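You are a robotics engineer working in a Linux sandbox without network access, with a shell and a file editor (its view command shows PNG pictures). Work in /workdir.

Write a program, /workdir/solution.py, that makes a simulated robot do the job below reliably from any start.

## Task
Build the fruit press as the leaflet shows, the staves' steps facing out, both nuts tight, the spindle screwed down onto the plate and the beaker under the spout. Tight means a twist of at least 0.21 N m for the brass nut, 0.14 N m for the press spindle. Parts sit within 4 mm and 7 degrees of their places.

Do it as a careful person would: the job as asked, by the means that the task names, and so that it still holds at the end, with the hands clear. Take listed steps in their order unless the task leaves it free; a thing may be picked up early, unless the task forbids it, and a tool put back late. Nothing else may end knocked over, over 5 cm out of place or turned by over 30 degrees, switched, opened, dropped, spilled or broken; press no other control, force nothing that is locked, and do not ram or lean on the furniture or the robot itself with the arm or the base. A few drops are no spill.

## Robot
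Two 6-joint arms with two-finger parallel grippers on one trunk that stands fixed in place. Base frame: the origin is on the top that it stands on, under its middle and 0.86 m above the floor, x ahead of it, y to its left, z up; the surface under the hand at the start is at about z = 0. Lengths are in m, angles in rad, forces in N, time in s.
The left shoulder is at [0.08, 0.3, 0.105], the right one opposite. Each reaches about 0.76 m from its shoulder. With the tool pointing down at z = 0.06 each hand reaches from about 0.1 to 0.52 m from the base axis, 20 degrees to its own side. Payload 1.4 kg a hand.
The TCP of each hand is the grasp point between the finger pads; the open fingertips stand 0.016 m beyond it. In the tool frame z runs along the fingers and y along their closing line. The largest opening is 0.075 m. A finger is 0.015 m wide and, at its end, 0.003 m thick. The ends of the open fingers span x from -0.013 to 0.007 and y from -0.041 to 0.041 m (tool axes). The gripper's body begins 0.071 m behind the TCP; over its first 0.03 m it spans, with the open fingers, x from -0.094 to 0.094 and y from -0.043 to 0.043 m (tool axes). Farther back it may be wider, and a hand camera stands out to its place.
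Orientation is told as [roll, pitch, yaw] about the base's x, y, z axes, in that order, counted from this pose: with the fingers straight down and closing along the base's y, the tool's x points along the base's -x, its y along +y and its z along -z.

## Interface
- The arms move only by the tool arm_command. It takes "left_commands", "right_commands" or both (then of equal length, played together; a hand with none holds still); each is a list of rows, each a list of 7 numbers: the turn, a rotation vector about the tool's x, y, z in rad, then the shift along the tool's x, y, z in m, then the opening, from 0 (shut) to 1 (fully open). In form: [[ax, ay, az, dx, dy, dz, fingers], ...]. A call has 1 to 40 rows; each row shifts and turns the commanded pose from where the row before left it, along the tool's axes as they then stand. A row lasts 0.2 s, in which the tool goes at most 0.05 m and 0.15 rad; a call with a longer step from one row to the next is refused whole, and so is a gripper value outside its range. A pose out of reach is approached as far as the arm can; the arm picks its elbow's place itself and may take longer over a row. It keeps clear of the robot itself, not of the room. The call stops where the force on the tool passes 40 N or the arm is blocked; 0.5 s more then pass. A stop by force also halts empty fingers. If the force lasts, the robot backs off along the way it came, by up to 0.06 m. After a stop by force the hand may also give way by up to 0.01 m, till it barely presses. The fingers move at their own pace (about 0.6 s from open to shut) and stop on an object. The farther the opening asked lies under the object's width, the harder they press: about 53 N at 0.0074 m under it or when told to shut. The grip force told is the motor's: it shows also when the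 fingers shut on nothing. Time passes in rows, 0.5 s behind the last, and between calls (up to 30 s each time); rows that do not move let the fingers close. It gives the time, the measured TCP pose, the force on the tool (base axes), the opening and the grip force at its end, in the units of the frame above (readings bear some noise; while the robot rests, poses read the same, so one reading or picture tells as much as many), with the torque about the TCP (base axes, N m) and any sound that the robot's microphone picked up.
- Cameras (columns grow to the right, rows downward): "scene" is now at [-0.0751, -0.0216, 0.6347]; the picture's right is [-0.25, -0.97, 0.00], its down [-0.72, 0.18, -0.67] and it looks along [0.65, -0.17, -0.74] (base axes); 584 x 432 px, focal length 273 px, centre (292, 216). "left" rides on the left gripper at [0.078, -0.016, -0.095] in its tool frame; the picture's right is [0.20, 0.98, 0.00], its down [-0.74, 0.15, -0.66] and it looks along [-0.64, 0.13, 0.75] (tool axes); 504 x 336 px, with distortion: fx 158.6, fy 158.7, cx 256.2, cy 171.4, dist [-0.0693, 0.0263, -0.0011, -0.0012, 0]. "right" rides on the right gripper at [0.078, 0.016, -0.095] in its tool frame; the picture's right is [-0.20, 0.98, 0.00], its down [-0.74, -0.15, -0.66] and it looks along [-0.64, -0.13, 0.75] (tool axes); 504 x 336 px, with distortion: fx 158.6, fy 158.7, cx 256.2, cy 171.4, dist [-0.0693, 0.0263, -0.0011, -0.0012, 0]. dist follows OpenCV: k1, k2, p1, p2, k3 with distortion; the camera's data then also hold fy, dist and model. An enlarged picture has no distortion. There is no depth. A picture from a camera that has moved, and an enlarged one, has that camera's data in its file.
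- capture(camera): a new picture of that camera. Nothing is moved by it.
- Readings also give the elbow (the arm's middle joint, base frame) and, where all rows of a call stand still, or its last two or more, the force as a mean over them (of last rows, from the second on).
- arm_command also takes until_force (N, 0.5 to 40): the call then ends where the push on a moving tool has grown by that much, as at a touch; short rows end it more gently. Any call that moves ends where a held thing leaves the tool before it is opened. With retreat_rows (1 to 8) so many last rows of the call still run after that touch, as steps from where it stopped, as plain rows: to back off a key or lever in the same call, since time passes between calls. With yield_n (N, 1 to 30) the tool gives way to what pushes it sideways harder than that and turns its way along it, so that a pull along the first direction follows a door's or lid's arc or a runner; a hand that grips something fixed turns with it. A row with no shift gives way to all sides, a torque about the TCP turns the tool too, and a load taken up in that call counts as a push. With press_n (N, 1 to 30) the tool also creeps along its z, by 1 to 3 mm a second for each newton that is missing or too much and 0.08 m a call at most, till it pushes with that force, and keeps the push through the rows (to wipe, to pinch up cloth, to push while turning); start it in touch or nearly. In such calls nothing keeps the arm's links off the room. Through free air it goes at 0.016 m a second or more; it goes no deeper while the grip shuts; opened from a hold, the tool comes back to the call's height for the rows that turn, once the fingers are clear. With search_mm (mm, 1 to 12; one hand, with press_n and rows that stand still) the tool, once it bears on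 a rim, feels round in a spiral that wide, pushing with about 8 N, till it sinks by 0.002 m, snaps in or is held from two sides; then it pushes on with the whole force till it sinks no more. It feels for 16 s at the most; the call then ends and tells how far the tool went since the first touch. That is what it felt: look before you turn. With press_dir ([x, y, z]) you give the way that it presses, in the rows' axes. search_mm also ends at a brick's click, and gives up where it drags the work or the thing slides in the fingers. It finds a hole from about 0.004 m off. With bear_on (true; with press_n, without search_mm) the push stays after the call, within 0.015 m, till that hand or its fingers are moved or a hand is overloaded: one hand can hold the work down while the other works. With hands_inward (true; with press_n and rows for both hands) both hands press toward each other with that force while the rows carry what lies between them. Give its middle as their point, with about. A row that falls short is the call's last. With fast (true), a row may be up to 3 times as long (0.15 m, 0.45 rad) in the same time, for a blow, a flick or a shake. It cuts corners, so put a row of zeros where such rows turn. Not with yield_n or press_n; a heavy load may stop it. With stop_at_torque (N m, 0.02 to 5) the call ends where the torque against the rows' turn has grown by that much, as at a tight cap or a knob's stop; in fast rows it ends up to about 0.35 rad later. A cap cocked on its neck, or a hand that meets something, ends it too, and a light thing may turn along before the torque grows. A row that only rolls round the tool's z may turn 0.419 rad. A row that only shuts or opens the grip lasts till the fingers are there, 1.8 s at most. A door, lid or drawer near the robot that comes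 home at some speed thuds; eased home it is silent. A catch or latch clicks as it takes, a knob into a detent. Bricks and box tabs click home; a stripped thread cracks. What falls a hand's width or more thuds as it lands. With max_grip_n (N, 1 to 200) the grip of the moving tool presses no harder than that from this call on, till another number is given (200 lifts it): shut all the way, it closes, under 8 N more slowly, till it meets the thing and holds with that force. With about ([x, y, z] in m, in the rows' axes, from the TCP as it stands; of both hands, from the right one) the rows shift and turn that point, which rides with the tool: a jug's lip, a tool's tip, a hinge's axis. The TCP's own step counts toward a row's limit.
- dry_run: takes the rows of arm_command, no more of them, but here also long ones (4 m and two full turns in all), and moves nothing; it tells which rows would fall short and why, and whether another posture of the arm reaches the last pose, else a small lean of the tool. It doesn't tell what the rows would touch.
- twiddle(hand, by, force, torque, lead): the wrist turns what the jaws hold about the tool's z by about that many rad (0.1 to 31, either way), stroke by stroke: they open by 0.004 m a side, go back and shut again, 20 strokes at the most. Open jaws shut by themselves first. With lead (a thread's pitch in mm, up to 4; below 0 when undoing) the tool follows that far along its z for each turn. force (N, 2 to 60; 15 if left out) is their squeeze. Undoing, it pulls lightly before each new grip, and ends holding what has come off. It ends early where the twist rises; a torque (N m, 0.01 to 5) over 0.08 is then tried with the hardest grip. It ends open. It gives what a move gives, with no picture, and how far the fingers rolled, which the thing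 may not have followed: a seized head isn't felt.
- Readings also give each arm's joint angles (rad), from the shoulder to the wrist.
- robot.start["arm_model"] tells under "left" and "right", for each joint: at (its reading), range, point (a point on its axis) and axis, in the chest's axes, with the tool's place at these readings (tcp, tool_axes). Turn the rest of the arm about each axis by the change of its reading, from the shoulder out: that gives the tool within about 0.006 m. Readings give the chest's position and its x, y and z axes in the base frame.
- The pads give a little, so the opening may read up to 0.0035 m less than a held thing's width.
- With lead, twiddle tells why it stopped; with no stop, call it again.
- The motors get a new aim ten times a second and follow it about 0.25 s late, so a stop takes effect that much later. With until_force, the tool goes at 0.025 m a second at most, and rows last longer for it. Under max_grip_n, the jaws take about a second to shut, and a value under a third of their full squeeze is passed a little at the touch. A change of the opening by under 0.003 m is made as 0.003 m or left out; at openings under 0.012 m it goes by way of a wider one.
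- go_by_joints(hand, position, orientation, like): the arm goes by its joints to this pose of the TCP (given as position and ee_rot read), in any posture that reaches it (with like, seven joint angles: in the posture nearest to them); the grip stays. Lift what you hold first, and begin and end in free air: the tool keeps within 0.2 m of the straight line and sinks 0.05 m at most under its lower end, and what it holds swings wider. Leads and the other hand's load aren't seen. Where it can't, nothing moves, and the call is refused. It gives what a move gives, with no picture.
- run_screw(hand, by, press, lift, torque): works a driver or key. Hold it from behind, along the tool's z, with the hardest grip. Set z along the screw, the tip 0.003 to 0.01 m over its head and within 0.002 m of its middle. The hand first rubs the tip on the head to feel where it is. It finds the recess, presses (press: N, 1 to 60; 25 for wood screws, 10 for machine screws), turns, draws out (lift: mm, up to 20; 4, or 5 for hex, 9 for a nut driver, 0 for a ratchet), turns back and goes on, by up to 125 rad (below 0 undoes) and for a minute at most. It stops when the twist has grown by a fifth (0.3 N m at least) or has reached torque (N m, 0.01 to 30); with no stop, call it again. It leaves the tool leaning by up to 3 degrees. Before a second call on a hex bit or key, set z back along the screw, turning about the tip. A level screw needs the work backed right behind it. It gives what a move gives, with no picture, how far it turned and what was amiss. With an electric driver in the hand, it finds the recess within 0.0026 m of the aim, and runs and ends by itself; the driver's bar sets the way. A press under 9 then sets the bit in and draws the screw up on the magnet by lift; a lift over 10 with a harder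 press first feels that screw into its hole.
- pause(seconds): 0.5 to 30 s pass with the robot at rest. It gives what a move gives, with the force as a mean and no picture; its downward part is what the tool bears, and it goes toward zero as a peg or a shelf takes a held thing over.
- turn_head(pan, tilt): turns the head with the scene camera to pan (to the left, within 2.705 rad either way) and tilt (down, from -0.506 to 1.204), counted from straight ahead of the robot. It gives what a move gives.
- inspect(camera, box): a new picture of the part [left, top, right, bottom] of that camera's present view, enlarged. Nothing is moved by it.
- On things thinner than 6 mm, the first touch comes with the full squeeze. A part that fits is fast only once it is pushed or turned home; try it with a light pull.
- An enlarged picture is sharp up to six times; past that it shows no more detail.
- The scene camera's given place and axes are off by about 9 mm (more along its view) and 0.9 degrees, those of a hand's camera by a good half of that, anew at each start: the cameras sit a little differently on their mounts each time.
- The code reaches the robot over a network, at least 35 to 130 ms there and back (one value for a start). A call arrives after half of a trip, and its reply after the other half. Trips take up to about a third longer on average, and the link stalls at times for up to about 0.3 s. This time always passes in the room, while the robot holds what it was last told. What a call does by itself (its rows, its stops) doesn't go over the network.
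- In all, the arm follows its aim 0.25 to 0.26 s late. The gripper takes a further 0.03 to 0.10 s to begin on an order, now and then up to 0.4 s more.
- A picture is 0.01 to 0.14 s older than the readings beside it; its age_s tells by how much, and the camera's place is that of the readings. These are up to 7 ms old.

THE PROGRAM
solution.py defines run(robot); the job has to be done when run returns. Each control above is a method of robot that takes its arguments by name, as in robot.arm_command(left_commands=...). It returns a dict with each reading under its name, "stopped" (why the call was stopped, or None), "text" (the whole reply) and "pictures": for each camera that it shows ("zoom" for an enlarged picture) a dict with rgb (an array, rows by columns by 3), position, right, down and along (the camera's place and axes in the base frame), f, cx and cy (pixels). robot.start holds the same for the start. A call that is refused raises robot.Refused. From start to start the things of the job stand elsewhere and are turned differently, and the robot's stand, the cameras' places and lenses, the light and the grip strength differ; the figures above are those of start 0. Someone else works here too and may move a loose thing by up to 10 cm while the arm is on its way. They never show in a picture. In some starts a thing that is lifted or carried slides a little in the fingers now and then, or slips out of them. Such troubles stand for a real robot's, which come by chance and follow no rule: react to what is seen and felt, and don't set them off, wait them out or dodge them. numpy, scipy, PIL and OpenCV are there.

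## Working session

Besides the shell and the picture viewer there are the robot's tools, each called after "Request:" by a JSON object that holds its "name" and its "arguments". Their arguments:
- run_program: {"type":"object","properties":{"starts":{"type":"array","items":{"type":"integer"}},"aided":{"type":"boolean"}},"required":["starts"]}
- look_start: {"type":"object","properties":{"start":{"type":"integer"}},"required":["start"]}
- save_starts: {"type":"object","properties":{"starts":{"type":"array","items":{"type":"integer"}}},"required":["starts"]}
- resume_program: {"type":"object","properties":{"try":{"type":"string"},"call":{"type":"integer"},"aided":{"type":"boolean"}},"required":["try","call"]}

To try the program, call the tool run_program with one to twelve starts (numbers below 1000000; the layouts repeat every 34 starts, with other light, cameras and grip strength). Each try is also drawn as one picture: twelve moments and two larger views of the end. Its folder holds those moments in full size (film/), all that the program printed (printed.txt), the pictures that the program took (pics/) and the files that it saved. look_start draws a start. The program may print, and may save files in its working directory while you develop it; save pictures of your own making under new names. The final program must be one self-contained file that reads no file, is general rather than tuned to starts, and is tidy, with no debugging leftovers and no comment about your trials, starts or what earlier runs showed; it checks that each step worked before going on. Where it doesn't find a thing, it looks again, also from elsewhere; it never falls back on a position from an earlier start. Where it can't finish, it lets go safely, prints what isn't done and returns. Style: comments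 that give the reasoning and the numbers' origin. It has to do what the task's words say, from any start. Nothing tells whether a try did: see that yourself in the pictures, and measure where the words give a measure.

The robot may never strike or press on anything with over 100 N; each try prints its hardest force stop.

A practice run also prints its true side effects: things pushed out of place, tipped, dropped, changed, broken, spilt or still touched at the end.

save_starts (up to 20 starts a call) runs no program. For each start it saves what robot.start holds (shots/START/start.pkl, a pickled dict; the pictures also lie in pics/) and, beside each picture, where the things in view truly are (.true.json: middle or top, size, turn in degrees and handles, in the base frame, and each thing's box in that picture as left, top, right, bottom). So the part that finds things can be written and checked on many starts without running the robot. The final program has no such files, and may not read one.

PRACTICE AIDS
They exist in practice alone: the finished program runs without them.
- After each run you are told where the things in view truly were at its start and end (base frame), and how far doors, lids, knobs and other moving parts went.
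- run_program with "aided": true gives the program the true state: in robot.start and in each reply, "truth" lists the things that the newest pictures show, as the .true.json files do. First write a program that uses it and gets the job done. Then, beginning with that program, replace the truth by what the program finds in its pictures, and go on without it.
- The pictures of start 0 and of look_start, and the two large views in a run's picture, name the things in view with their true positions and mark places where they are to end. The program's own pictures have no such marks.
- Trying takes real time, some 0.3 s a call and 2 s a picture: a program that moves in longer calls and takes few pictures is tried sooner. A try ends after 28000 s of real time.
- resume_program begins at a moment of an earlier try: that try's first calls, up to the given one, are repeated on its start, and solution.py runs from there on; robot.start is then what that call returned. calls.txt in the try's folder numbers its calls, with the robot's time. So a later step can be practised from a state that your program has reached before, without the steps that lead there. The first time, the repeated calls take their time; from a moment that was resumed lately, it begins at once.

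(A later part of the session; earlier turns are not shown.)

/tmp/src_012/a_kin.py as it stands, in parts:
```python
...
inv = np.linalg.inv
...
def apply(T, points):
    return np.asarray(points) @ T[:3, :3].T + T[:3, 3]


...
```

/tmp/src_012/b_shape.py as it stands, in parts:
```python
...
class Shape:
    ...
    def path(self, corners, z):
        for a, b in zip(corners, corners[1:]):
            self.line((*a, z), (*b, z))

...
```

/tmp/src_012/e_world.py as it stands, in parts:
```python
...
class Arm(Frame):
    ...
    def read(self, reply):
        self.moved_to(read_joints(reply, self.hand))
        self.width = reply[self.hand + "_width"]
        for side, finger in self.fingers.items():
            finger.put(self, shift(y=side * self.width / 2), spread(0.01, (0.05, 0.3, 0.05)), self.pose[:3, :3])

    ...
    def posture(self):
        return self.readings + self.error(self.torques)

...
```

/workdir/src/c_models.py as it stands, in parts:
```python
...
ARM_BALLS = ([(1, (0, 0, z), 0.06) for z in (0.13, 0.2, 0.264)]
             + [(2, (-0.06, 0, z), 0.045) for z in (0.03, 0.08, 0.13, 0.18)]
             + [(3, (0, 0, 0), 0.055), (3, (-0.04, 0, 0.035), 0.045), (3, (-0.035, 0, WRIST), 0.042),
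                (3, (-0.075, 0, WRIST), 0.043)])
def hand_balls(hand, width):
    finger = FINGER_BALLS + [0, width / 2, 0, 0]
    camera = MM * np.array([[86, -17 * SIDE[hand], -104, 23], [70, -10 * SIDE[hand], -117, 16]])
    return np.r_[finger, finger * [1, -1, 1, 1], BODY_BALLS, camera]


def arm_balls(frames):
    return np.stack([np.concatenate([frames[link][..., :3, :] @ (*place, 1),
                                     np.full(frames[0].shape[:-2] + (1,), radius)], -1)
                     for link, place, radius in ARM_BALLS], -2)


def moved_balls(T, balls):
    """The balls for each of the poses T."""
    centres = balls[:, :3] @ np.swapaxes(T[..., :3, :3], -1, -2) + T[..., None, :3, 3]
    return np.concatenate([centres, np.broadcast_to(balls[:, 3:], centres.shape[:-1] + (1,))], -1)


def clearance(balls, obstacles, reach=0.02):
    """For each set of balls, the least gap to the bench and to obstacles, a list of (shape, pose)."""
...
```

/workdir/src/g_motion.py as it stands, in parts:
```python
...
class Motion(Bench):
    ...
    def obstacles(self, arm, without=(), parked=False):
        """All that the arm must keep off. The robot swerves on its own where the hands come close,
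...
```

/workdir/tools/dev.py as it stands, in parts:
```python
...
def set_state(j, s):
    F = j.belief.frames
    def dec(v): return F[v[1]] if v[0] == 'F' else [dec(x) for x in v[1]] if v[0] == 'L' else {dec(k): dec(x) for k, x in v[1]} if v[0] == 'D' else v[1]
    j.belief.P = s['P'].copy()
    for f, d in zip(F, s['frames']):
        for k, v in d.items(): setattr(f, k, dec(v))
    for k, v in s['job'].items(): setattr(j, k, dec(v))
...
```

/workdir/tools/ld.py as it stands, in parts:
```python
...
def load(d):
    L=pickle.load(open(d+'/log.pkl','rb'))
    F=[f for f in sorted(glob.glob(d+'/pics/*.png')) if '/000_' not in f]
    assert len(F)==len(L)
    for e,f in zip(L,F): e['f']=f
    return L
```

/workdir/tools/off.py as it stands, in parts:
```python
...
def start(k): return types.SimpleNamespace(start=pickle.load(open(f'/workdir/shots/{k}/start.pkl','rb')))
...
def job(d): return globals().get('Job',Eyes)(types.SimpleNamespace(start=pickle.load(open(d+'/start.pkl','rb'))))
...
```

```bash
cd /workdir && tools/lg 014 7 680 765 210 | grep -v "^[0-9]* look" | head -70
```

```text
680 r sink 1 at [ 1.6 1.1 138.9] F [-0.6 -0.8 4.3] w 7.3 58.3 
680 SINK [-4.4 4. 0. ] behind 4.4
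681 r sink 2 at [ 1.5 1. 138.8] F [-0.3 -1.2 6.1] w 7.3 58.0 
682 r sink 1 at [ 1.4 0.9 138.8] F [-1.8 -1.0 4.4] w 7.3 58.7 
682 SINK [-4.4 4. 0. ] behind 4.3
683 r sink 2 at [ 1.4 1. 138.8] F [-1.9 -0.6 8.3] w 7.3 57.9 
684 r sink 1 at [ 1.4 1.1 138.8] F [-0.1 -0.2 7.0] w 7.3 57.2 
684 SINK [-4.3 4. 0. ] behind 4.3
686 JOINT 0.6 hoop [ -0.5 2.3 -179.7 0.3 -1.6 1.9] pinch [ -0. -68.6 7.6]
687 r sink 17 at [ 2.7 0. 140.3] F [-5.5 -3.2 12.5] w 7.3 58.4 
688 r sink 1 at [ 2.7 0.3 140.4] F [-1.9 -2.4 6.3] w 7.3 57.5 
688 SINK [-13. 4. 6.] behind 13.9
689 r sink 1 at [ 2.8 0.3 140.4] F [-2.7 -1.3 7.0] w 7.3 57.7 
689 SINK [-3.9 4. 0. ] behind 3.9
690 r sink 2 at [ 2.2 1. 140.3] F [-3.3 -1.7 12.4] w 7.3 57.6 
691 r sink 1 at [ 2.2 1. 140.3] F [-3.1 -2.2 8.6] w 7.3 58.1 
691 SINK [-5.9 4. 0. ] behind 5.8
692 r sink 2 at [ 2.4 1.2 140.2] F [-2.1 -1.6 12.6] w 7.3 58.1 
693 r sink 1 at [ 2.3 1.1 140.2] F [-3.0 -1.9 9.5] w 7.3 58.7 
693 SINK [-5.8 4. 0. ] behind 5.7
694 r sink 2 at [ 2.4 0.9 140.2] F [-3.9 -1.7 11.8] w 7.3 57.8 
695 r sink 1 at [ 2.4 1. 140.4] F [-3.8 -2.5 8.9] w 7.3 58.0 
695 SINK [-5.7 4. 0. ] behind 5.7
696 r sink 2 at [ 2.5 0.8 140.4] F [-3.4 -1.8 13.2] w 7.3 58.3 
697 r sink 1 at [ 2.6 0.9 140.4] F [-3.0 -1.7 10.6] w 7.3 58.0 
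697 SINK [-5.9 4. 0. ] behind 5.9
698 r sink 2 at [ 2.6 0.8 140.6] F [-4.8 0.1 14.2] w 7.3 58.0 
699 r sink 1 at [ 2.6 0.9 140.7] F [-3.6 -2.8 12.2] w 7.3 57.7 
699 SINK [-5.9 4. 0. ] behind 6.1
701 JOINT 0.6 hoop [ -1.4 4.7 -179.9 0.8 -2.8 4.5] pinch [ -0. -68.8 7.7]
702 r sink 17 at [ 5.2 1. 139.8] F [-7.8 -3.9 18.7] w 7.3 57.7 
703 r sink 1 at [ 4.8 0.9 142.9] F [-6.3 -3.7 11.7] w 7.3 58.3 
703 SINK [-16. 4. 6.] behind 13.8
704 r sink 2 at [ 4.6 1.3 142.7] F [-5.4 -3.7 15.7] w 7.3 58.3 
705 r sink 1 at [ 4.5 1.3 142.7] F [-5.9 -2.7 13.9] w 7.3 57.8 
705 SINK [-6.4 4. 0. ] behind 6.2
706 r sink 3 at [ 4.7 1.4 141.6] F [-5.3 -2.4 17.0] w 7.3 57.9 
707 r sink 1 at [ 4.6 1.3 141.7] F [-5.7 -3.4 14.3] w 7.3 58.3 
707 SINK [-8.2 4. 0. ] behind 7.1
709 JOINT 0.6 hoop [ -1.4 6.3 -179.8 1.8 -4.3 6.7] pinch [ -0. -68.7 7.6]
710 r sink 18 at [ 5.9 2. 142.5] F [-11.9 -6.9 21.7] w 7.3 58.3 
711 r sink 1 at [ 5.8 1.7 142.1] F [-7.1 -3.8 14.2] w 7.3 57.8 
711 SINK [-19. 4. 6.] behind 17.2
712 r sink 2 at [ 5.8 1.7 142. ] F [-8.1 -3.2 16.8] w 7.3 57.6 
713 r sink 1 at [ 5.8 1.7 142.1] F [-8.2 -4.8 15.1] w 7.3 58.2 
713 SINK [-5.6 4. 0. ] behind 5.5
714 r sink 2 at [ 5.8 1.8 141.8] F [-8.9 -2.6 20.2] w 7.3 58.1 
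715 r sink 1 at [ 5.8 1.8 141.8] F [-8.2 -3.7 16.6] w 7.3 57.6 
715 SINK [-7.6 4. 0. ] behind 7.3
717 JOINT 0.6 hoop [ -1.6 8.1 179.5 2. -5.7 8.9] pinch [ -0. -68.5 7.5]
718 r sink 19 at [ 6.1 2.4 145.3] F [-14.9 -6.8 27.6] w 7.3 58.2 
719 r sink 1 at [ 5.8 2.1 144.4] F [-9.6 -5.9 17.3] w 7.3 58.3 
719 SINK [-22. 4. 6.] behind 20.9
720 r sink 2 at [ 5.8 2. 144.3] F [-9.9 -4.9 21.9] w 7.3 58.1 
721 r sink 1 at [ 5.8 2. 144.3] F [-9.7 -4.2 19.6] w 7.3 57.9 
721 SINK [-7.9 4. 0. ] behind 7.8
722 r sink 3 at [ 5.7 1.9 143.9] F [-11.6 -5.2 24.9] w 7.3 57.9 
723 r sink 1 at [ 5.7 1.9 144.1] F [-9.7 -4.3 19.7] w 7.3 57.8 
723 SINK [-9.8 4. 0. ] behind 9.4
725 JOINT 0.6 hoop [ -1.7 9.7 179.4 1.7 -6. 10.6] pinch [ -0. -68.7 7.4]
726 r sink 20 at [ 5.4 1.6 144.3] F [-17.9 -7.9 30.8] w 7.3 58.3 
727 r sink 1 at [ 5.7 2.3 145.9] F [-12.5 -5.9 21.3] w 7.3 58.0 
727 SINK [-25. 4. 6.] behind 21.3
728 r sink 2 at [ 5.7 2.3 145.2] F [-12.8 -5.3 25.8] w 7.3 58.2 
729 r sink 1 at [ 5.8 2.5 145.5] F [-11.7 -5.6 23.6] w 7.3 58.0 
729 SINK [-8. 4. 0.] behind 7.2
730 r sink 3 at [ 5. 1.5 142.8] F [-14.0 -6.0 28.5] w 7.3 58.5 
731 r sink 1 at [ 5.7 2.6 145.1] F [-13.1 -6.7 25.2] w 7.3 57.8 
731 SINK [-11. 4. 0.] behind 8.3
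733 JOINT 0.6 hoop [ -2.2 12.3 179.6 2.1 -6.2 13.5] pinch [ -0.1 -68.8 7.2]
```

```bash
cd /workdir && tools/lg 014 0 448 462 200; echo; tools/lg 014 0 130 420 170 "SEARCH|MISSING|SEAT|PLAN" | head -40
```

```text
448 r slide 1 at [-53.5 248.3 99.6] F [0.3 -0.1 1.2] w 23.8 0.0 
449 r slide 1 at [-53.5 248.7 93.9] F [0.5 -0.1 0.9] w 23.8 0.0 
450 look r stave 0.88/100 | 0.63 0.90 0.72 0.72 0.73 0.92 [-0.1 0. 0.1 -0.1 -0.1 -0.4]
451 r slide 1 at [-53.3 249.4 86.3] F [0.3 0.6 1.0] w 23.8 0.0 
452 r shut<pick 1 {'max_grip_n': 200} at [-51.9 250. 86.7] F [0.9 0.2 1.5] w 7.7 53.0 
453 r slide 3 at [-56.2 240.7 16.6] F [0.4 2.0 -1.2] w 8.8 0.4 
454 r pick<<lambda> 1 at [-53.4 246.6 12. ] F [0.8 -0.3 0.8] w 8.0 53.4 
455 r let_go<pick 1 at [-52.7 250. 86.5] F [-0.6 -0.2 1.1] w 24.0 0.1 
456 r slide 3 at [-53.6 247.4 99.4] F [-0.5 -1.0 -2.0] w 24.0 0.1 
456 TROUBLE the stave does not come up
457 r slide 1 at [-53.5 247.8 109.7] F [0.4 -0.6 -0.5] w 24.0 0.0 
458 PLAN stave 9 right score 0.34 home w 9 tilt 45 [ 3. 0. 73.]
459 r travel<pick 12 at [-54.6 251.9 111.9] F [0.1 -1.4 -0.4] w 24.0 0.0 
461 look sr stave 0.71/178 | 0.78 0.69 0.85 0.73 [-0.4 0.8 0.7 0.9 0.7 -0.3]
462 r slide 1 at [-53.7 252.5 104.2] F [-1.4 -0.9 0.4] w 24.0 0.0 

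132 SEARCH plate 4 0.26 [ 466.1 -498.1 41.6] lean 130
137 SEARCH plate 4 0.59 [ 173.8 -341.9 -1.6] lean 0
140 SEARCH plate 2 0.65 [ 174. -343. -1.] lean 0
145 PLAN stave 4 left score 0.73 spot [301.5 138.6 12. ] w 9 tilt 25 [ 3. 0. 73.]
164 PLAN stave 4 left score 0.75 spot [317.3 63.4 12. ] w 8 tilt 25 [ 3.1 1.3 72.2]
186 look s MISSING nut 0.29/98 | [-0. -0. -0. 0. 0. 0.]
187 look s MISSING nut 0.10/92 | [-0. -0. -0. -0. 0. 0.]
201 SEARCH nut 12 0.27 [ 257.1 -499.6 11.3] lean 2
201 SEARCH nut 12 0.29 [ 190.1 -447.3 -1.5] lean 3
206 SEARCH nut 4 0.67 [ 257.4 -499.5 11.8] lean 3
206 SEARCH nut 4 0.49 [ 191.1 -447.9 0.2] lean 2
208 SEARCH nut 1 0.60 [ 259. -499.7 12. ] lean 1
212 SEARCH nut 1 0.51 [ 190.1 -447. -0.1] lean 1
214 PLAN stave 4 right score 0.82 home w 9 tilt 35 [ 3. 0. 73.]
232 PLAN stave 4 right score 0.97 home w 8 tilt 35 [ 3. -0.5 71.8]
254 SEAT stave [-0.3 -0.1 0.2 -0.1 -0.3 0.2]
256 PLAN stave 5 left score 0.49 spot [286. 111.3 12. ] w 9 tilt 10 [ 3. 0. 73.]
268 PLAN stave 5 left score 0.81 spot [299.6 242.7 12. ] w 8 tilt 10 [ 3.2 -0.8 72.6]
283 look s MISSING nut 0.20/97 | [ 0. 0. -0. 0. -0. 0.]
284 look s MISSING nut 0.10/89 | [-0. 0. -0. 0. 0. -0.]
298 SEARCH nut 12 0.28 [ 258.5 -499.7 11.9] lean 2
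298 SEARCH nut 12 0.40 [421.6 -55.6 90.1] lean 70
301 SEARCH nut 2 0.55 [438. -40.1 31.5] lean 90
303 look r MISSING nut 0.29/75 | [0. 0. 0. 0. 0. 0.]
310 SEARCH nut 6 0.59 [ 257.1 -499.1 12.8] lean 2
310 SEARCH nut 6 0.57 [ 190.8 -446.7 -0.5] lean 4
312 SEARCH nut 1 0.48 [ 256.5 -498.7 12. ] lean 1
316 SEARCH nut 1 0.58 [ 190.6 -446.5 -0.3] lean 2
318 PLAN stave 5 left score 0.84 home w 9 tilt 45 [ 3. 0. 73.]
330 PLAN stave 5 left score 0.91 home w 8 tilt 45 [ 3. 0.5 74.6]
360 look s MISSING nut 0.28/96 | [ 0. 0. -0. 0. 0. -0.]
361 look s MISSING nut 0.11/96 | [-0. 0. 0. 0. 0. -0.]
374 SEARCH nut 12 0.28 [ 258. -499.2 11.4] lean 2
374 SEARCH nut 12 0.24 [ 190.1 -446.4 -0.2] lean 2
379 SEARCH nut 4 0.60 [ 257.5 -499.8 10.7] lean 4
379 SEARCH nut 4 0.49 [ 191.5 -447.7 0.5] lean 3
381 SEARCH nut 1 0.51 [ 258.6 -500.8 11.8] lean 2
385 SEARCH nut 1 0.54 [ 190.2 -446.5 -0.3] lean 3
387 SEAT stave [-0.3 0.2 -0.2 0.3 -0.4 0.2]
389 PLAN stave 9 left score 0.30 spot [278.9 107.2 12. ] w 9 tilt 30 [ 3. 0. 73.]
```

```bash
cd /workdir && grep -E "^(11[6-9]) " runs/014_start8/log.txt | cut -c1-330; grep -E "^11[89] " runs/014_start8/sends.txt; echo; grep -E "^(62[2-7]) " runs/014_start15/log.txt | cut -c1-300;  grep -E "^62[4-7] " runs/014_start15/sends.txt; sed -n '119p;626p' runs/014_start8/calls.txt | cut -c1-600; sed -n '626,627p' runs/014_start15/calls.txt | cut -c1-600
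```

```text
116 185/287/39   r travel<attend 8  at [-183.7 -376.6  120.3] lead [-0.3  0.2  0.5  1.5 -0.8  1.7] F [-0.6, -0.1, -1.0] M [0.0, -0.06, -0.04] w 19.7 0.0  
118 185/288/39 SEARCH nut 2 0.47 [ 174.4 -420.    -0.9] lean 0
119 188/290/39 TROUBLE the right arm was stopped: out of reach
119 188/290/39   r travel<attend 11  at [-215.  -323.7  124. ] lead [ 0.1 -0.1 -0.1 -0.  -0.  -0. ] F [0.7, 0.3, 0.5] M [0.01, 0.01, 0.02] w 19.7 0.0 the right arm was stopped: out of reach 
119 -1 0 -0.33246 -0.176 1.99415 1.44315 1.65382 -1.1628 0.19331 -0.46907 2.23678 1.40573 2.09656 0.08684 0.19136 -0.47103 2.23693 1.40475 2.09524 0.08592 0.01 0.01 0.02 0.7 0.3 0.5

622 636/1073/86   l slide<_ 1  at [-16.3 -50.2  92.8] lead [ 29.8   8.2  -1.1 -27.7 107.   14.9] F [1.2, -12.7, -3.7] M [-1.22, -0.14, -0.13] w 10.1 54.5  
622 636/1073/86      miss [ 2.   1.2 -0.7 -1.1  1.6  5. ]
625 636/1075/86 look slr  stand 0.40/1614 stave 0.46/260 | 0.20 0.23 0.37 [ 0.   0.1 -0.6 -1.7 -1.7  1. ] [-2.5 -1.4 -0.5 -0.7 -6.5 -0.1]
625 636/1075/86 JOINT 0.2 stave [ 4.2  2.8  0.7 -6.4 -1.7 16.5] pinch [ 2.6  1.1 72.5]
626 638/1078/86 TROUBLE the left arm was stopped: out of reach
626 638/1078/86   l slide<_ 1  at [-16.3 -54.9  92.3] lead [ 0.1 -0.   0.   0.  -0.  -0. ] F [2.0, -12.9, -1.2] M [-1.24, -0.18, -0.1] w 10.1 55.4 the left arm was stopped: out of reach 
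627 639/1080/86 TROUBLE the left arm was stopped: out of reach
627 639/1080/86   l slide<_ 5  at [-16.6 -54.2  93.2] lead [ 0.1 -0.  -0.   0.  -0.  -0. ] F [-0.5, -10.1, -3.4] M [-1.17, -0.18, -0.08] w 10.3 55.1 the left arm was stopped: out of reach 
626 1 1 0.84562 0.34881 1.26985 1.14486 2.08765 0.7196 0.84591 0.34659 1.27012 1.14571 2.08701 0.71916 0.84643 0.34731 1.26934 1.14632 2.08848 0.71946 -1.24 -0.18 -0.1 2.0 -12.9 -1.2
627 1 1 0.84591 0.34659 1.27012 1.14571 2.08701 0.71916 0.8458 0.34785 1.26534 1.15179 2.08698 0.71903 0.84616 0.34797 1.26545 1.15159 2.08784 0.71838 -1.17 -0.18 -0.08 -0.5 -10.1 -3.4
119 187.9 s arm_command
626 638.0 s arm_command
627 638.7 s arm_command
```

```bash
cd /workdir && grep -E "^453 " runs/014_start0/log.txt | cut -c1-420; grep -h -o -E "w [0-9.]+ [0-9.]+ +[A-Za-z].*" runs/014_start*/log.txt | sed -E 's/^w [0-9.]+ [0-9.]+ +//; s/[0-9.]+/N/g' | cut -c1-230 | sort | uniq -c | sort -rn | head -20; tools/lg 014 15 500 626 150 "SEAT|PLAN|JOINT|TROUBLE|MISSING" | tail -22
```

```text
453 569/822/115   r slide<_ 3  at [-56.2 240.7  16.6] lead [ 0.9 -0.6 -0.1  0.9 -0.7 11.9] F [0.4, 2.0, -1.2] M [0.04, -0.02, 0.0] w 8.8 0.4  
453 569/822/115      miss [ 1.8 -0.7 -0.   1.5  3.6 20.3]
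   3279 stops so far: N, the hardest at N N
   1042 stops so far: N
     28 the right arm was stopped: stopped in row N (right hand): the force on the tool passed its limit at N N (the readings are from after the stop); the commanded pose is now the measured one 
     13 the right arm was stopped: stopped in row N (right hand): the torque grew by the amount asked; the commanded pose is now the measured one 
     12 the left arm was stopped: out of reach 
      9 the left arm was stopped: stopped in row N (left hand): the force on the tool passed its limit at N N (the readings are from after the stop); the commanded pose is now the measured one 
      5 the right arm was stopped: out of reach 
      5 the left arm was stopped: stopped in row N (left hand): the torque grew by the amount asked; the commanded pose is now the measured one 
      3 the right arm was stopped: stopped in row N (right hand): the held thing left the tool; the commanded pose is now the measured one 
      3 heard: thud stops so far: N, the hardest at N N
      1 the right arm was stopped: stopped in row N (right hand): the arm was blocked (arm near the robot's body); the commanded pose is now the measured one 
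      1 heard: thud
500 JOINT 0.6 stave [-0.6 -0.5 -0.2 0.4 0.2 -0. ] pinch [ 3.2 0.7 72.5]
506 look s MISSING stave 0.39/66 | [ 0. 0. -0. -0. 0. 0.]
524 PLAN stave 8 left score 0.77 home w 9 tilt 35 [ 3. 0. 73.]
535 PLAN stave 8 left score 0.87 home w 8 tilt 35 [ 3.2 0.9 72.7]
540 JOINT 1 stave [ 2.2 1. -0.4 -13. 2.8 40.8] pinch [ 3.2 0.7 72.2]
545 JOINT 0.2 stave [ 3.5 0.2 -0.4 -14.3 -1.7 21.2] pinch [ 3.2 0.7 72.6]
560 JOINT 0.6 stave [ 5.3 2. -0.2 -14.4 -3.8 16.9] pinch [ 3.1 0.7 72.4]
565 JOINT 0.2 stave [ 5.5 0.4 0.1 -14.3 -3.5 17.3] pinch [ 3. 0.8 72.3]
580 JOINT 0.6 stave [ -6.4 -0.2 -1.9 -14. 3.8 15.5] pinch [ 3.1 1. 72.6]
585 JOINT 0.2 stave [ -0.6 -1.5 -1.7 -11.2 2.1 21.4] pinch [ 3.1 1. 72.6]
600 JOINT 0.6 stave [ 4.6 1.5 0.8 -14.3 -2.8 16.7] pinch [ 3.1 0.8 72.4]
605 JOINT 0.2 stave [ 2.2 1.2 -3.3 -14.1 -2.8 16.4] pinch [ 2.7 1.9 72.7]
620 JOINT 0.6 stave [ 4.1 2.9 1.9 -5.2 -3.3 15.1] pinch [ 2.9 -0.5 72.1]
625 JOINT 0.2 stave [ 4.2 2.8 0.7 -6.4 -1.7 16.5] pinch [ 2.6 1.1 72.5]
626 TROUBLE the left arm was stopped: out of reach
```

```bash
cd /workdir && awk '$1>=535&&$1<=552' runs/014_start15/log.txt | sed 's/ [0-9]*\/[0-9]*\/[0-9]* / /; s/  */ /g' | cut -c1-190; ls runs/014_start15/o_05[34]*; python -c "
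import cv2,numpy as np
a=cv2.imread('runs/014_start15/o_0540.jpg');b=cv2.imread('runs/014_start15/o_0545.jpg');print(a.shape,b.shape)
w=max(a.shape[1],b.shape[1]);cv2.imwrite('v/a.png',np.vstack([np.pad(i,((0,0),(0,w-i.shape[1]),(0,0))) for i in (a,b)]))"
```

```text
535 look sl stave 0.59/161 | 0.80 0.81 0.72 0.42 0.71 [-0.1 -0.1 -0.4 -0.1 -0.4 -0.2]
535 PLAN stave 8 left score 0.87 home w 8 tilt 35 [ 3.2 0.9 72.7]
536 l slide<_ 1 at [ 53.2 211.5 39.2] lead [-0.5 -0.1 -0. 2.2 -4.2 3.7] F [-1.2, -0.6, -1.7] M [0.03, -0.03, -0.03] w 7.7 54.9 
536 miss [ 0. -0.2 0.1 0.2 0. 1.6]
537 l travel<install 25 at [-22. -59.2 114.8] lead [ 3.2 0.9 1.2 4. 10.7 -11.4] F [-0.2, -1.4, -0.2] M [-0.08, 0.03, -0.05] w 7.9 54.8 
540 look slr stand 0.68/1471 stave 0.59/247 | 0.82 0.48 [-0. 0.1 -0. -0.6 -0.1 0.1] [-0.2 -0.2 0.4 -0.9 -1.1 1.5]
540 JOINT 1 stave [ 2.2 1. -0.4 -13. 2.8 40.8] pinch [ 3.2 0.7 72.2]
541 l slide<_ 2 at [-17.9 -61.5 97.9] lead [ 4.7 0.5 1.3 3.3 20.9 -7.5] F [0.7, -4.9, 2.6] M [-0.1, 0.03, 0.04] w 7.7 55.0 
541 miss [ 2.6 -0. 0.4 0.2 13.1 4.4]
542 l slide<_ 1 at [-17. -60.7 96.9] lead [ 6.6 0.7 1.5 3.1 29.7 -6.8] F [0.5, -6.1, 1.7] M [-0.27, 0.05, 0.0] w 7.7 54.7 
542 miss [ 3. 0.1 0.4 -0.5 12.3 0.9]
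545 look slr stand 0.70/1473 stave 0.61/246 | 0.83 0.46 [-0. -0. 0. 0. -0. -0.] [-0.4 0.5 0. -1.3 -2.1 -0.6]
545 JOINT 0.2 stave [ 3.5 0.2 -0.4 -14.3 -1.7 21.2] pinch [ 3.2 0.7 72.6]
546 l slide<_ 1 at [-17.8 -61.1 95.9] lead [ 8.6 0.7 1.6 3.3 38.8 -8.7] F [-1.7, -6.6, 0.9] M [-0.29, 0.06, 0.01] w 7.7 55.0 
546 miss [ 3.7 -0.1 0.3 0.2 12.8 -1.6]
547 l slide<_ 1 at [-18. -59.5 96. ] lead [ 10.7 0.9 1.8 4.1 44.9 -10.5] F [-0.5, -8.7, 2.7] M [-0.38, 0.09, 0.02] w 7.7 54.7 
547 miss [ 3.8 0.1 0.4 0.6 11.2 -2.2]
548 l slide<_ 1 at [-17.9 -58.4 95.7] lead [ 12.5 0.8 2. 4.7 50.4 -11.9] F [-2.1, -7.4, 1.4] M [-0.55, 0.11, 0.0] w 7.7 54.6 
548 miss [ 3.7 0. 0.3 0.7 10.1 -1.9]
549 l slide<_ 1 at [-17.5 -57.9 95.3] lead [ 14.1 0.8 2.2 4.9 55.7 -13.2] F [-3.1, -3.6, -1.7] M [-0.63, 0.07, -0.04] w 7.9 54.9 
549 miss [ 3.4 -0. 0.3 0.4 9.6 -1.5]
550 l slide<_ 1 at [-17.4 -57.4 95.2] lead [ 15.6 0.6 2.4 5.1 60.9 -14.6] F [-3.8, -5.3, -1.3] M [-0.59, 0.1, -0.05] w 7.9 55.5 
550 miss [ 3.2 -0.1 0.4 0.3 9.1 -1.4]
551 l slide<_ 1 at [-16.8 -57.1 95.3] lead [ 17.2 0.7 2.6 4.9 65.5 -16.1] F [-1.0, -7.6, 2.1] M [-0.64, 0.16, -0.04] w 7.9 55.7 
551 miss [ 3.2 -0.1 0.3 -0.2 8.6 -1.5]
552 l slide<_ 1 at [-16.1 -56.5 95.4] lead [ 18.6 0.8 2.6 4.1 69.4 -17.7] F [-1.3, -9.4, 3.5] M [-0.67, 0.21, -0.06] w 7.9 54.8 
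552 miss [ 3. 0.1 0.3 -0.8 7.9 -1.6]
runs/014_start15/o_0530.jpg
runs/014_start15/o_0535.jpg
runs/014_start15/o_0540.jpg
runs/014_start15/o_0545.jpg
(432, 1592, 3) (432, 1592, 3)
```

View /workdir/v/a.png

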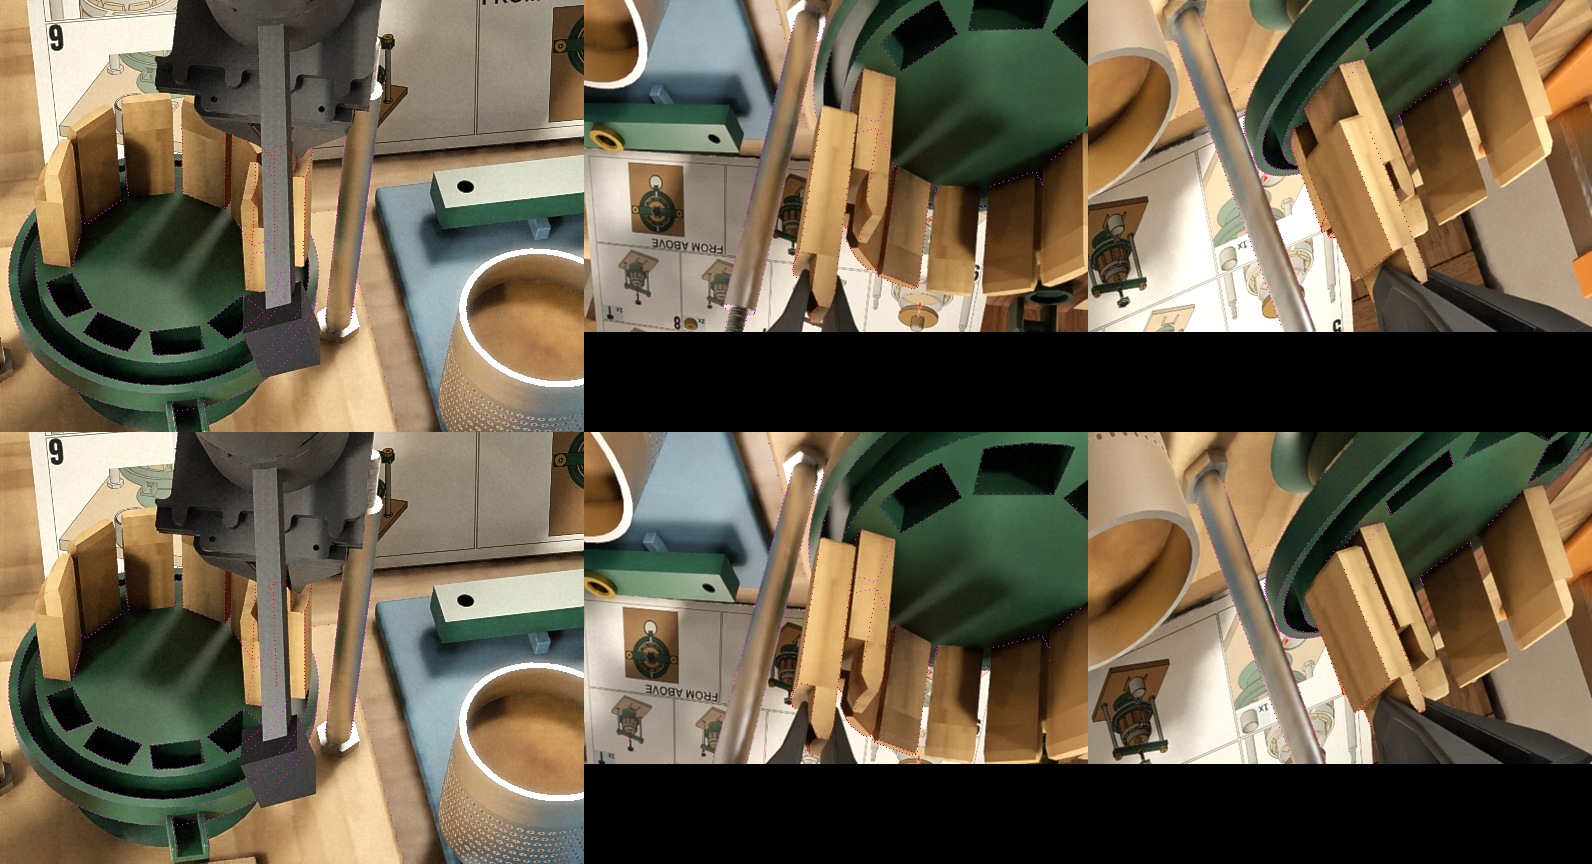

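```bash
cd /workdir && cat tools/off.py | head -60; sed -n '/^def arm_balls/,/^def clearance/p' src/*.py | head -60; grep -n "BODY_BALLS\|def hand_balls" -A7 src/c_models.py src/a_kin.py | head -60
```

```text
import sys,glob,json,pickle,time,types
for f in sorted(glob.glob('/workdir/src/[a-z]_*.py')): exec(compile(open(f).read(),f,'exec'))
np.set_printoptions(precision=1,suppress=True,linewidth=200)
def pic(f): return dict({k:np.array(v) for k,v in json.load(open(f[:-3]+'json')).items()},rgb=cv2.imread(f)[...,::-1])
def start(k): return types.SimpleNamespace(start=pickle.load(open(f'/workdir/shots/{k}/start.pkl','rb')))
def truth(k): return [t for c in('scene','left','right') for t in json.load(open(f'/workdir/shots/{k}/pics/000_{c}.true.json'))['things']]
def draw(B,v,s=1,gain=1.2,things=None):
    im=cv2.resize(cv2.convertScaleAbs(v.rgb[...,::-1],alpha=gain),None,fx=s,fy=s,interpolation=cv2.INTER_CUBIC)
    for o,_,t in B.belief.sights([v],things or [t for t in B.fixed+B.parts if t.found],0):
        for u in (o.uv+.5)*s-.5: cv2.circle(im,tuple(np.rint(u*8).astype(int)),6,(0,0,255),-1,cv2.LINE_AA,3)
    return im
def tile(ims,cols,out='/workdir/v/a.png'):
    h=max(i.shape[0] for i in ims);w=max(i.shape[1] for i in ims);M=np.zeros((h*((len(ims)+cols-1)//cols),w*cols,3),np.uint8)
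    for k,i in enumerate(ims): M[k//cols*h:k//cols*h+i.shape[0],k%cols*w:k%cols*w+i.shape[1]]=i
    cv2.imwrite(out,M)
def rect(V,F,lim,s,grid=10):
    x,y=np.meshgrid(np.arange(lim[0],lim[1],1/s),np.arange(lim[3],lim[2],-1/s));o=0
    for v in V:
        X=apply(inv(v.camera.pose)@F,np.stack([x,y,0*x],-1)*MM);uv=v.pixels(X).astype('f4');o=np.where(v.holds(X,1)[...,None],cv2.remap(v.rgb,uv[...,0],uv[...,1],cv2.INTER_CUBIC),o)
    o=o[...,::-1].clip(0,255).astype('u1');g=o.copy()
    for a in range(-1000,1000,grid):
        c=(255,255,0) if a%(5*grid) else (0,0,255);u,w=int((a-lim[0])*s),int((lim[3]-a)*s);cv2.line(g,(u,0),(u,9999),c);cv2.line(g,(0,w),(9999,w),c)
        if a%(grid*(1 if grid*s>=30 else 5))==0:
            for im in(o,g): cv2.putText(im,str(a),(u-8,10),0,.33,(0,255,255));cv2.putText(im,str(a),(0,w+3),0,.33,(0,255,255))
    return cv2.addWeighted(o,.75,g,.25,0)
_d=open('/workdir/tools/dev.py').read();exec(_d[_d.index('def state_of'):_d.index('def mark')])
U=np.array([1/DEG]*3+[1e3]*3)
def job(d): return globals().get('Job',Eyes)(types.SimpleNamespace(start=pickle.load(open(d+'/start.pkl','rb'))))
def look(j,d,n):
    s=pickle.load(open(d+'/look_%04d.pkl'%n,'rb'));set_state(j,s);F=j.belief.frames
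    return [View(pic(pics(d)[c]),j.cameras[name]) for c,name in s['views']],[F[i] for i in s['wanted']],[F[i] for i in s['others']]
def looks(d): return [int(f[-8:-4]) for f in sorted(glob.glob(d+'/look_*.pkl'))]
@functools.lru_cache(50)
def pics(d):
    C=[int(l.split()[0]) for l in open(d+'/calls.txt') if 'inspect' in l or 'capture' in l]
    F=sorted([f for f in glob.glob(d+'/pics/*.png') if '/000_' not in f],key=lambda f:int(f.split('/')[-1].split('_')[0]))
    return dict(zip(C[::-1],F[::-1]))
def arm_balls(frames):
    return np.stack([np.concatenate([frames[link][..., :3, :] @ (*place, 1),
                                     np.full(frames[0].shape[:-2] + (1,), radius)], -1)
                     for link, place, radius in ARM_BALLS], -2)


def moved_balls(T, balls):
    """The balls for each of the poses T."""
    centres = balls[:, :3] @ np.swapaxes(T[..., :3, :3], -1, -2) + T[..., None, :3, 3]
    return np.concatenate([centres, np.broadcast_to(balls[:, 3:], centres.shape[:-1] + (1,))], -1)


def clearance(balls, obstacles, reach=0.02):
src/c_models.py:228:BODY_BALLS = MM * np.array([(x, y, -79, 13) for x in range(-87, 4, 15) for y in (-33, -16, 0, 16, 33)]
src/c_models.py-229-                           + [(-81, 0, -100, 20)] + [(-44, 0, z, 36) for z in (-110, -135, -160, -185)]
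src/c_models.py-230-                           + [(x, 0, -120, 12) for x in range(0, 70, 14)])
src/c_models.py-231-# Link, place and radius of the balls that cover the rest of the arm.
src/c_models.py-232-ARM_BALLS = ([(1, (0, 0, z), 0.06) for z in (0.13, 0.2, 0.264)]
src/c_models.py-233-             + [(2, (-0.06, 0, z), 0.045) for z in (0.03, 0.08, 0.13, 0.18)]
src/c_models.py-234-             + [(3, (0, 0, 0), 0.055), (3, (-0.04, 0, 0.035), 0.045), (3, (-0.035, 0, WRIST), 0.042),
src/c_models.py-235-                (3, (-0.075, 0, WRIST), 0.043)])
--
src/c_models.py:238:def hand_balls(hand, width):
src/c_models.py-239-    finger = FINGER_BALLS + [0, width / 2, 0, 0]
src/c_models.py-240-    camera = MM * np.array([[86, -17 * SIDE[hand], -104, 23], [70, -10 * SIDE[hand], -117, 16]])
src/c_models.py:241:    return np.r_[finger, finger * [1, -1, 1, 1], BODY_BALLS, camera]
src/c_models.py-242-
src/c_models.py-243-
src/c_models.py-244-def arm_balls(frames):
src/c_models.py-245-    return np.stack([np.concatenate([frames[link][..., :3, :] @ (*place, 1),
src/c_models.py-246-                                     np.full(frames[0].shape[:-2] + (1,), radius)], -1)
src/c_models.py-247-                     for link, place, radius in ARM_BALLS], -2)
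src/c_models.py-248-
```

```bash
cd /workdir && cat > tools/near.py <<'E'
# near.py RUN START call hand : what is nearest to the arm
exec(open('/workdir/tools/off.py').read())
def near(j,arm,n=5):
    hb=hand_balls(arm.hand,arm.width); B=np.r_[moved_balls(arm.pose,hb),arm_balls(arm.frames)]
    names=[str((b*1e3).round()) for b in hb]+[str(a) for a in ARM_BALLS]; out=[]
    T=[t for t in j.fixed+j.parts if t.found and t is not arm.held]
    for name,ob in zip([t.name for t in T]+['scen','trunk','arm'],j.obstacles(arm)):
        c=clearance(B[:,None],[ob],0.05); out.append((round(c.min()*1e3,1),name,names[c.argmin()],apply(inv(j.stand.pose),B[c.argmin(),:3])*1e3))
    for o in sorted(out,key=lambda o:o[0])[:n]: print(*o)
if __name__=='__main__':
    import os
    d='/workdir/runs/%s_start%s'%tuple(sys.argv[1:3]); j=job(d)
    for c in sys.argv[4:]:
        f=[f for f in (d+'/look_%04d.pkl'%int(c),d+'/trouble_%s.pkl'%c,d+'/state_%s.pkl'%c) if os.path.exists(f)][0]
        set_state(j,pickle.load(open(f,'rb'))); a=j.arms[sys.argv[3]]; print(c,a.posture.round(2).tolist()); near(j,a)
E
python tools/near.py 014 15 left 540 545 580; sed -n '/^def finger_shape/,/^BODY_BALLS/p' src/c_models.py; ls runs/014_start15/film
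```

```text
540 [0.93, 0.39, 1.15, 1.12, 1.95, 0.67]
23.6 stave [ 6.  7. 16.  0.] [-20.5 -46.7 178.9]
24.5 stand [-31. -12. -13.   1.] [-13.6 -67.5 224.5]
34.2 stave [-9.  7. 13.  0.] [-10.7 -49.  189.6]
37.2 trunk (1, (0, 0, 0.13), 0.06) [-237.9  261.3  225.5]
50.0 mat [-7.  7. 16.  0.] [-11.1 -49.5 185.8]
545 [0.91, 0.37, 1.24, 1.03, 1.92, 0.66]
11.1 stave [-4.  7. 16.  0.] [ -7.7 -49.6 166.1]
16.5 stand [-43. -17. -24.   2.] [ -5.7 -71.9 222.5]
29.0 stave [-16.   9.   4.   0.] [ -3.9 -47.8 182.8]
37.6 trunk (1, (0, 0, 0.13), 0.06) [-237.9  263.5  226.2]
44.7 stave [-26.  11.  -8.   1.] [ -1.8 -45.4 198.2]
580 [0.95, 0.47, 1.1, 1.22, 2.05, 0.63]
11.8 stave [-7. -4. 16.  0.] [-10.8 -42.6 160.4]
15.6 stand [-59. -22. -37.   3.] [ -6.2 -75.5 229.7]
26.3 stave [-20.   4.   0.   1.] [ -7.3 -39.  181.9]
35.2 trunk (1, (0, 0, 0.13), 0.06) [-234.4  250.9  220.9]
45.5 stave [-31.  12. -13.   1.] [ -2.8 -34.5 200.4]
def finger_shape(side):
    s = Shape(1.0)
    for a, b in zip(FINGER, FINGER[1:]):
        s.hull([(x, side * y, z) for z, x0, x1, y0, y1 in (a, b) for x in (x0, x1) for y in (y0, y1)])
    for a, b in (((5.6, 3.1, 15), (5.5, 6.95, -8)), ((5.5, 8.85, -13), (5.5, 15.65, -30)),
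                 ((5.6, 0.5, 16.35), (5.6, 1.8, 16.35)), ((-8.2, 0, 14), (-23.3, 0, -5))):
        s.line(np.multiply(a, (1, side, 1)), np.multiply(b, (1, side, 1)))
    return s


def palm_shape():
    s = Shape()
    s.box(-95, 9, -58, 58, -88, -62, seen=False)
    return s


def finger_balls():
    """Balls (x, y, z, radius) that cover the finger on the +y side; roomier away from its tip."""
    balls = []
    for z in (16, 13, 10, 7, 4, 0, -4, -8, -13, -18, -24, -30, -37, -45, -53, -62, -70):
        x0, x1, y0, y1 = (np.interp(-z, -FINGER[:, 0], column) for column in FINGER.T[1:])
        xs = np.linspace(x0, x1, int((x1 - x0) / np.interp(-z, (-16, 70), (3, 12))) + 2)
        room = np.interp(-z, (-10, 60), (0, 4))
        balls += [(x, y1, z, room) for x in xs] + [(x, y0, z, room) for x in (*xs[:-1:2], x1)]
    return np.array(balls) * MM


FINGER_BALLS = finger_balls()
BODY_BALLS = MM * np.array([(x, y, -79, 13) for x in range(-87, 4, 15) for y in (-33, -16, 0, 16, 33)]
00_0s.png
01_56s.png
02_95s.png
03_187s.png
04_274s.png
05_421s.png
06_589s.png
07_870s.png
08_1020s.png
09_1255s.png
10_1471s.png
11_1785s.png
```

```bash
cd /workdir && python -c "
import numpy as np,pickle
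np.set_printoptions(precision=3,suppress=True,linewidth=200)
A=np.loadtxt('runs/014_start15/sends.txt')
for r in A[np.isin(A[:,0],[536,537,541,542,546,548,552,556,561,581,601,622])]: print(int(r[0]),r[9:15],r[15:21]-r[9:15])
s=pickle.load(open('runs/014_start15/start.pkl','rb'))
print([j['range'] for j in s['arm_model']['left']['joints']] if 'joints' in s['arm_model']['left'] else s['arm_model']['left'])
"; grep -n "def joint_room" -B8 -A6 src/a_kin.py; grep -n "def read_joints" -A8 src/a_kin.py
```

```text
536 [-0.005  0.216  1.63   1.232  0.951 -1.354] [ 0.008  0.004 -0.017  0.004 -0.008  0.011]
537 [0.926 0.374 1.154 1.11  1.941 0.747] [-0.013  0.022  0.001  0.03   0.023 -0.002]
541 [0.911 0.373 1.225 1.04  1.922 0.74 ] [-0.019  0.006  0.006  0.052  0.041 -0.017]
542 [0.907 0.359 1.251 1.019 1.918 0.738] [-0.025  0.003  0.003  0.081  0.057 -0.028]
546 [0.905 0.347 1.272 1.004 1.918 0.738] [-0.031 -0.001  0.012  0.097  0.075 -0.044]
548 [0.903 0.334 1.291 0.994 1.92  0.735] [-0.035  0.016 -0.002  0.141  0.114 -0.06 ]
552 [0.902 0.342 1.281 1.005 1.927 0.73 ] [-0.036  0.029  0.008  0.192  0.184 -0.074]
556 [0.915 0.332 1.323 0.967 1.958 0.731] [-0.043  0.035  0.035  0.183  0.169 -0.074]
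561 [0.914 0.359 1.278 1.006 1.96  0.73 ] [-0.054  0.027 -0.006  0.248  0.189 -0.087]
581 [0.9   0.431 1.135 1.195 1.972 0.691] [-0.03  -0.012 -0.007  0.14   0.102 -0.05 ]
601 [0.867 0.308 1.338 1.022 1.967 0.709] [-0.067  0.031 -0.002  0.223  0.246 -0.109]
622 [0.846 0.346 1.274 1.141 2.087 0.719] [-0.038  0.015 -0.012  0.407  0.232 -0.121]
{'at': [0.00838, 0.43319, 0.0, 1.31633, 1.40132, 1.56399, 0.01187], 'range': [[-2.58309, 3.01942], [-1.53589, 2.05949], [0.0, 0.0], [0.03491, 3.05433], [-1.53589, 1.53589], [0.03491, 3.10669], [-2.05949, 2.05949]], 'point': [[0.06, 0.3, -0.0409], [0.08, 0.2998, 0.0], [0.08, 0.2998, 0.0], [0.1908, 0.2989, 0.2396], [0.4426, 0.2968, 0.2551], [0.4814, 0.2965, 0.1807], [0.4416, 0.2966, 0.1458]], 'axis': [[0.0, 0.0, -1.0], [0.0083, 1.0, 0.0], [0.0, 0.0, 0.0], [0.0083, 1.0, 0.0], [0.0083, 1.0, 0.0], [0.9999, -0.0083, -0.0093], [0.0094, 0.0068, 0.9999]], 'slides': [False, False, False, False, False, False, False], 'tcp': [0.3963, 0.2955, 0.0152], 'tool_axes': [[-1.0, -0.0035, 0.0094], [-0.0035, 1.0, -0.0068], [-0.0094, -0.0068, -0.9999]]}
142-    bend = np.arccos(np.where(abs(cosine) < 1, cosine, np.nan))
143-    lift = np.arctan2(r, z) - np.arctan2(b * np.sin(bend), a + b * np.cos(bend))
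144-    elbow = bend + np.arctan2(-FOREARM[0], FOREARM[2])
145-    return np.stack([-s * heading, lift, elbow, pitch - lift - elbow,
146-                     np.pi / 2 + s * np.arcsin(np.clip(M[..., 1, 2], -1, 1)),
147-                     -s * np.arctan2(M[..., 1, 0], M[..., 1, 1])], -1)
148-
149-
150:def joint_room(q):
151-    """How far the tightest joint is from its end; negative where out of reach."""
152-    return np.nan_to_num(np.minimum(q - JOINT_LOW, JOINT_HIGH - q).min(-1), nan=-1.0)
153-
154-
155-def joint_axes(hand, frames):
156-    s = SIDE[hand]
181:def read_joints(reply, hand):
182-    """The joint readings, refined by the tool's position, which is told with finer steps."""
183-    q = np.delete(np.array(reply[hand + "_joint angles"], float), 2)
184-    frames = links(hand, q)
185-    J = arm_jacobian(hand, frames)[3:]
186-    miss = np.array(reply[hand + "_position"]) - frames[6][:3, 3]
187-    return q + J.T @ np.linalg.solve(J @ J.T + 0.01 * np.eye(3), miss)
188-
189-
```

```bash
cd /workdir && tools/lg 014 15 500 524 150 "look|SEARCH"; python -c "
import cv2,numpy as np,glob
F=sorted(glob.glob('runs/014_start15/o_050[1-9].jpg'));print(F)
I=[cv2.imread(f) for f in F];cv2.imwrite('v/a.png',np.hstack(I))"
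```

```text
500 look slr stand 0.73/1693 stave 0.62/226 | 0.78 0.81 0.79 [ 0. 0. -0. 0. -0. 0.] [ 0. -0. -0.1 0.1 -0.1 -0.2]
504 look sl stand 0.72/1014 stave 0.51/183 | 0.88 0.90 0.57 [ 0.1 0.1 -0. -0.3 0.2 -0.5] [-0.2 -0.1 -0.1 -1.4 0.2 -0.2]
506 look s MISSING stave 0.39/66 | [ 0. 0. -0. -0. 0. 0.]
519 SEARCH stave 12 0.78 [337.3 171.7 23.7] lean 90
522 SEARCH stave 2 0.66 [325.9 270.9 23.2] lean 90
524 look l stave 0.76/113 | [-0.3 -8.6 -0.3 -9. 2.7 7.1]
['runs/014_start15/o_0504.jpg', 'runs/014_start15/o_0506.jpg']
```

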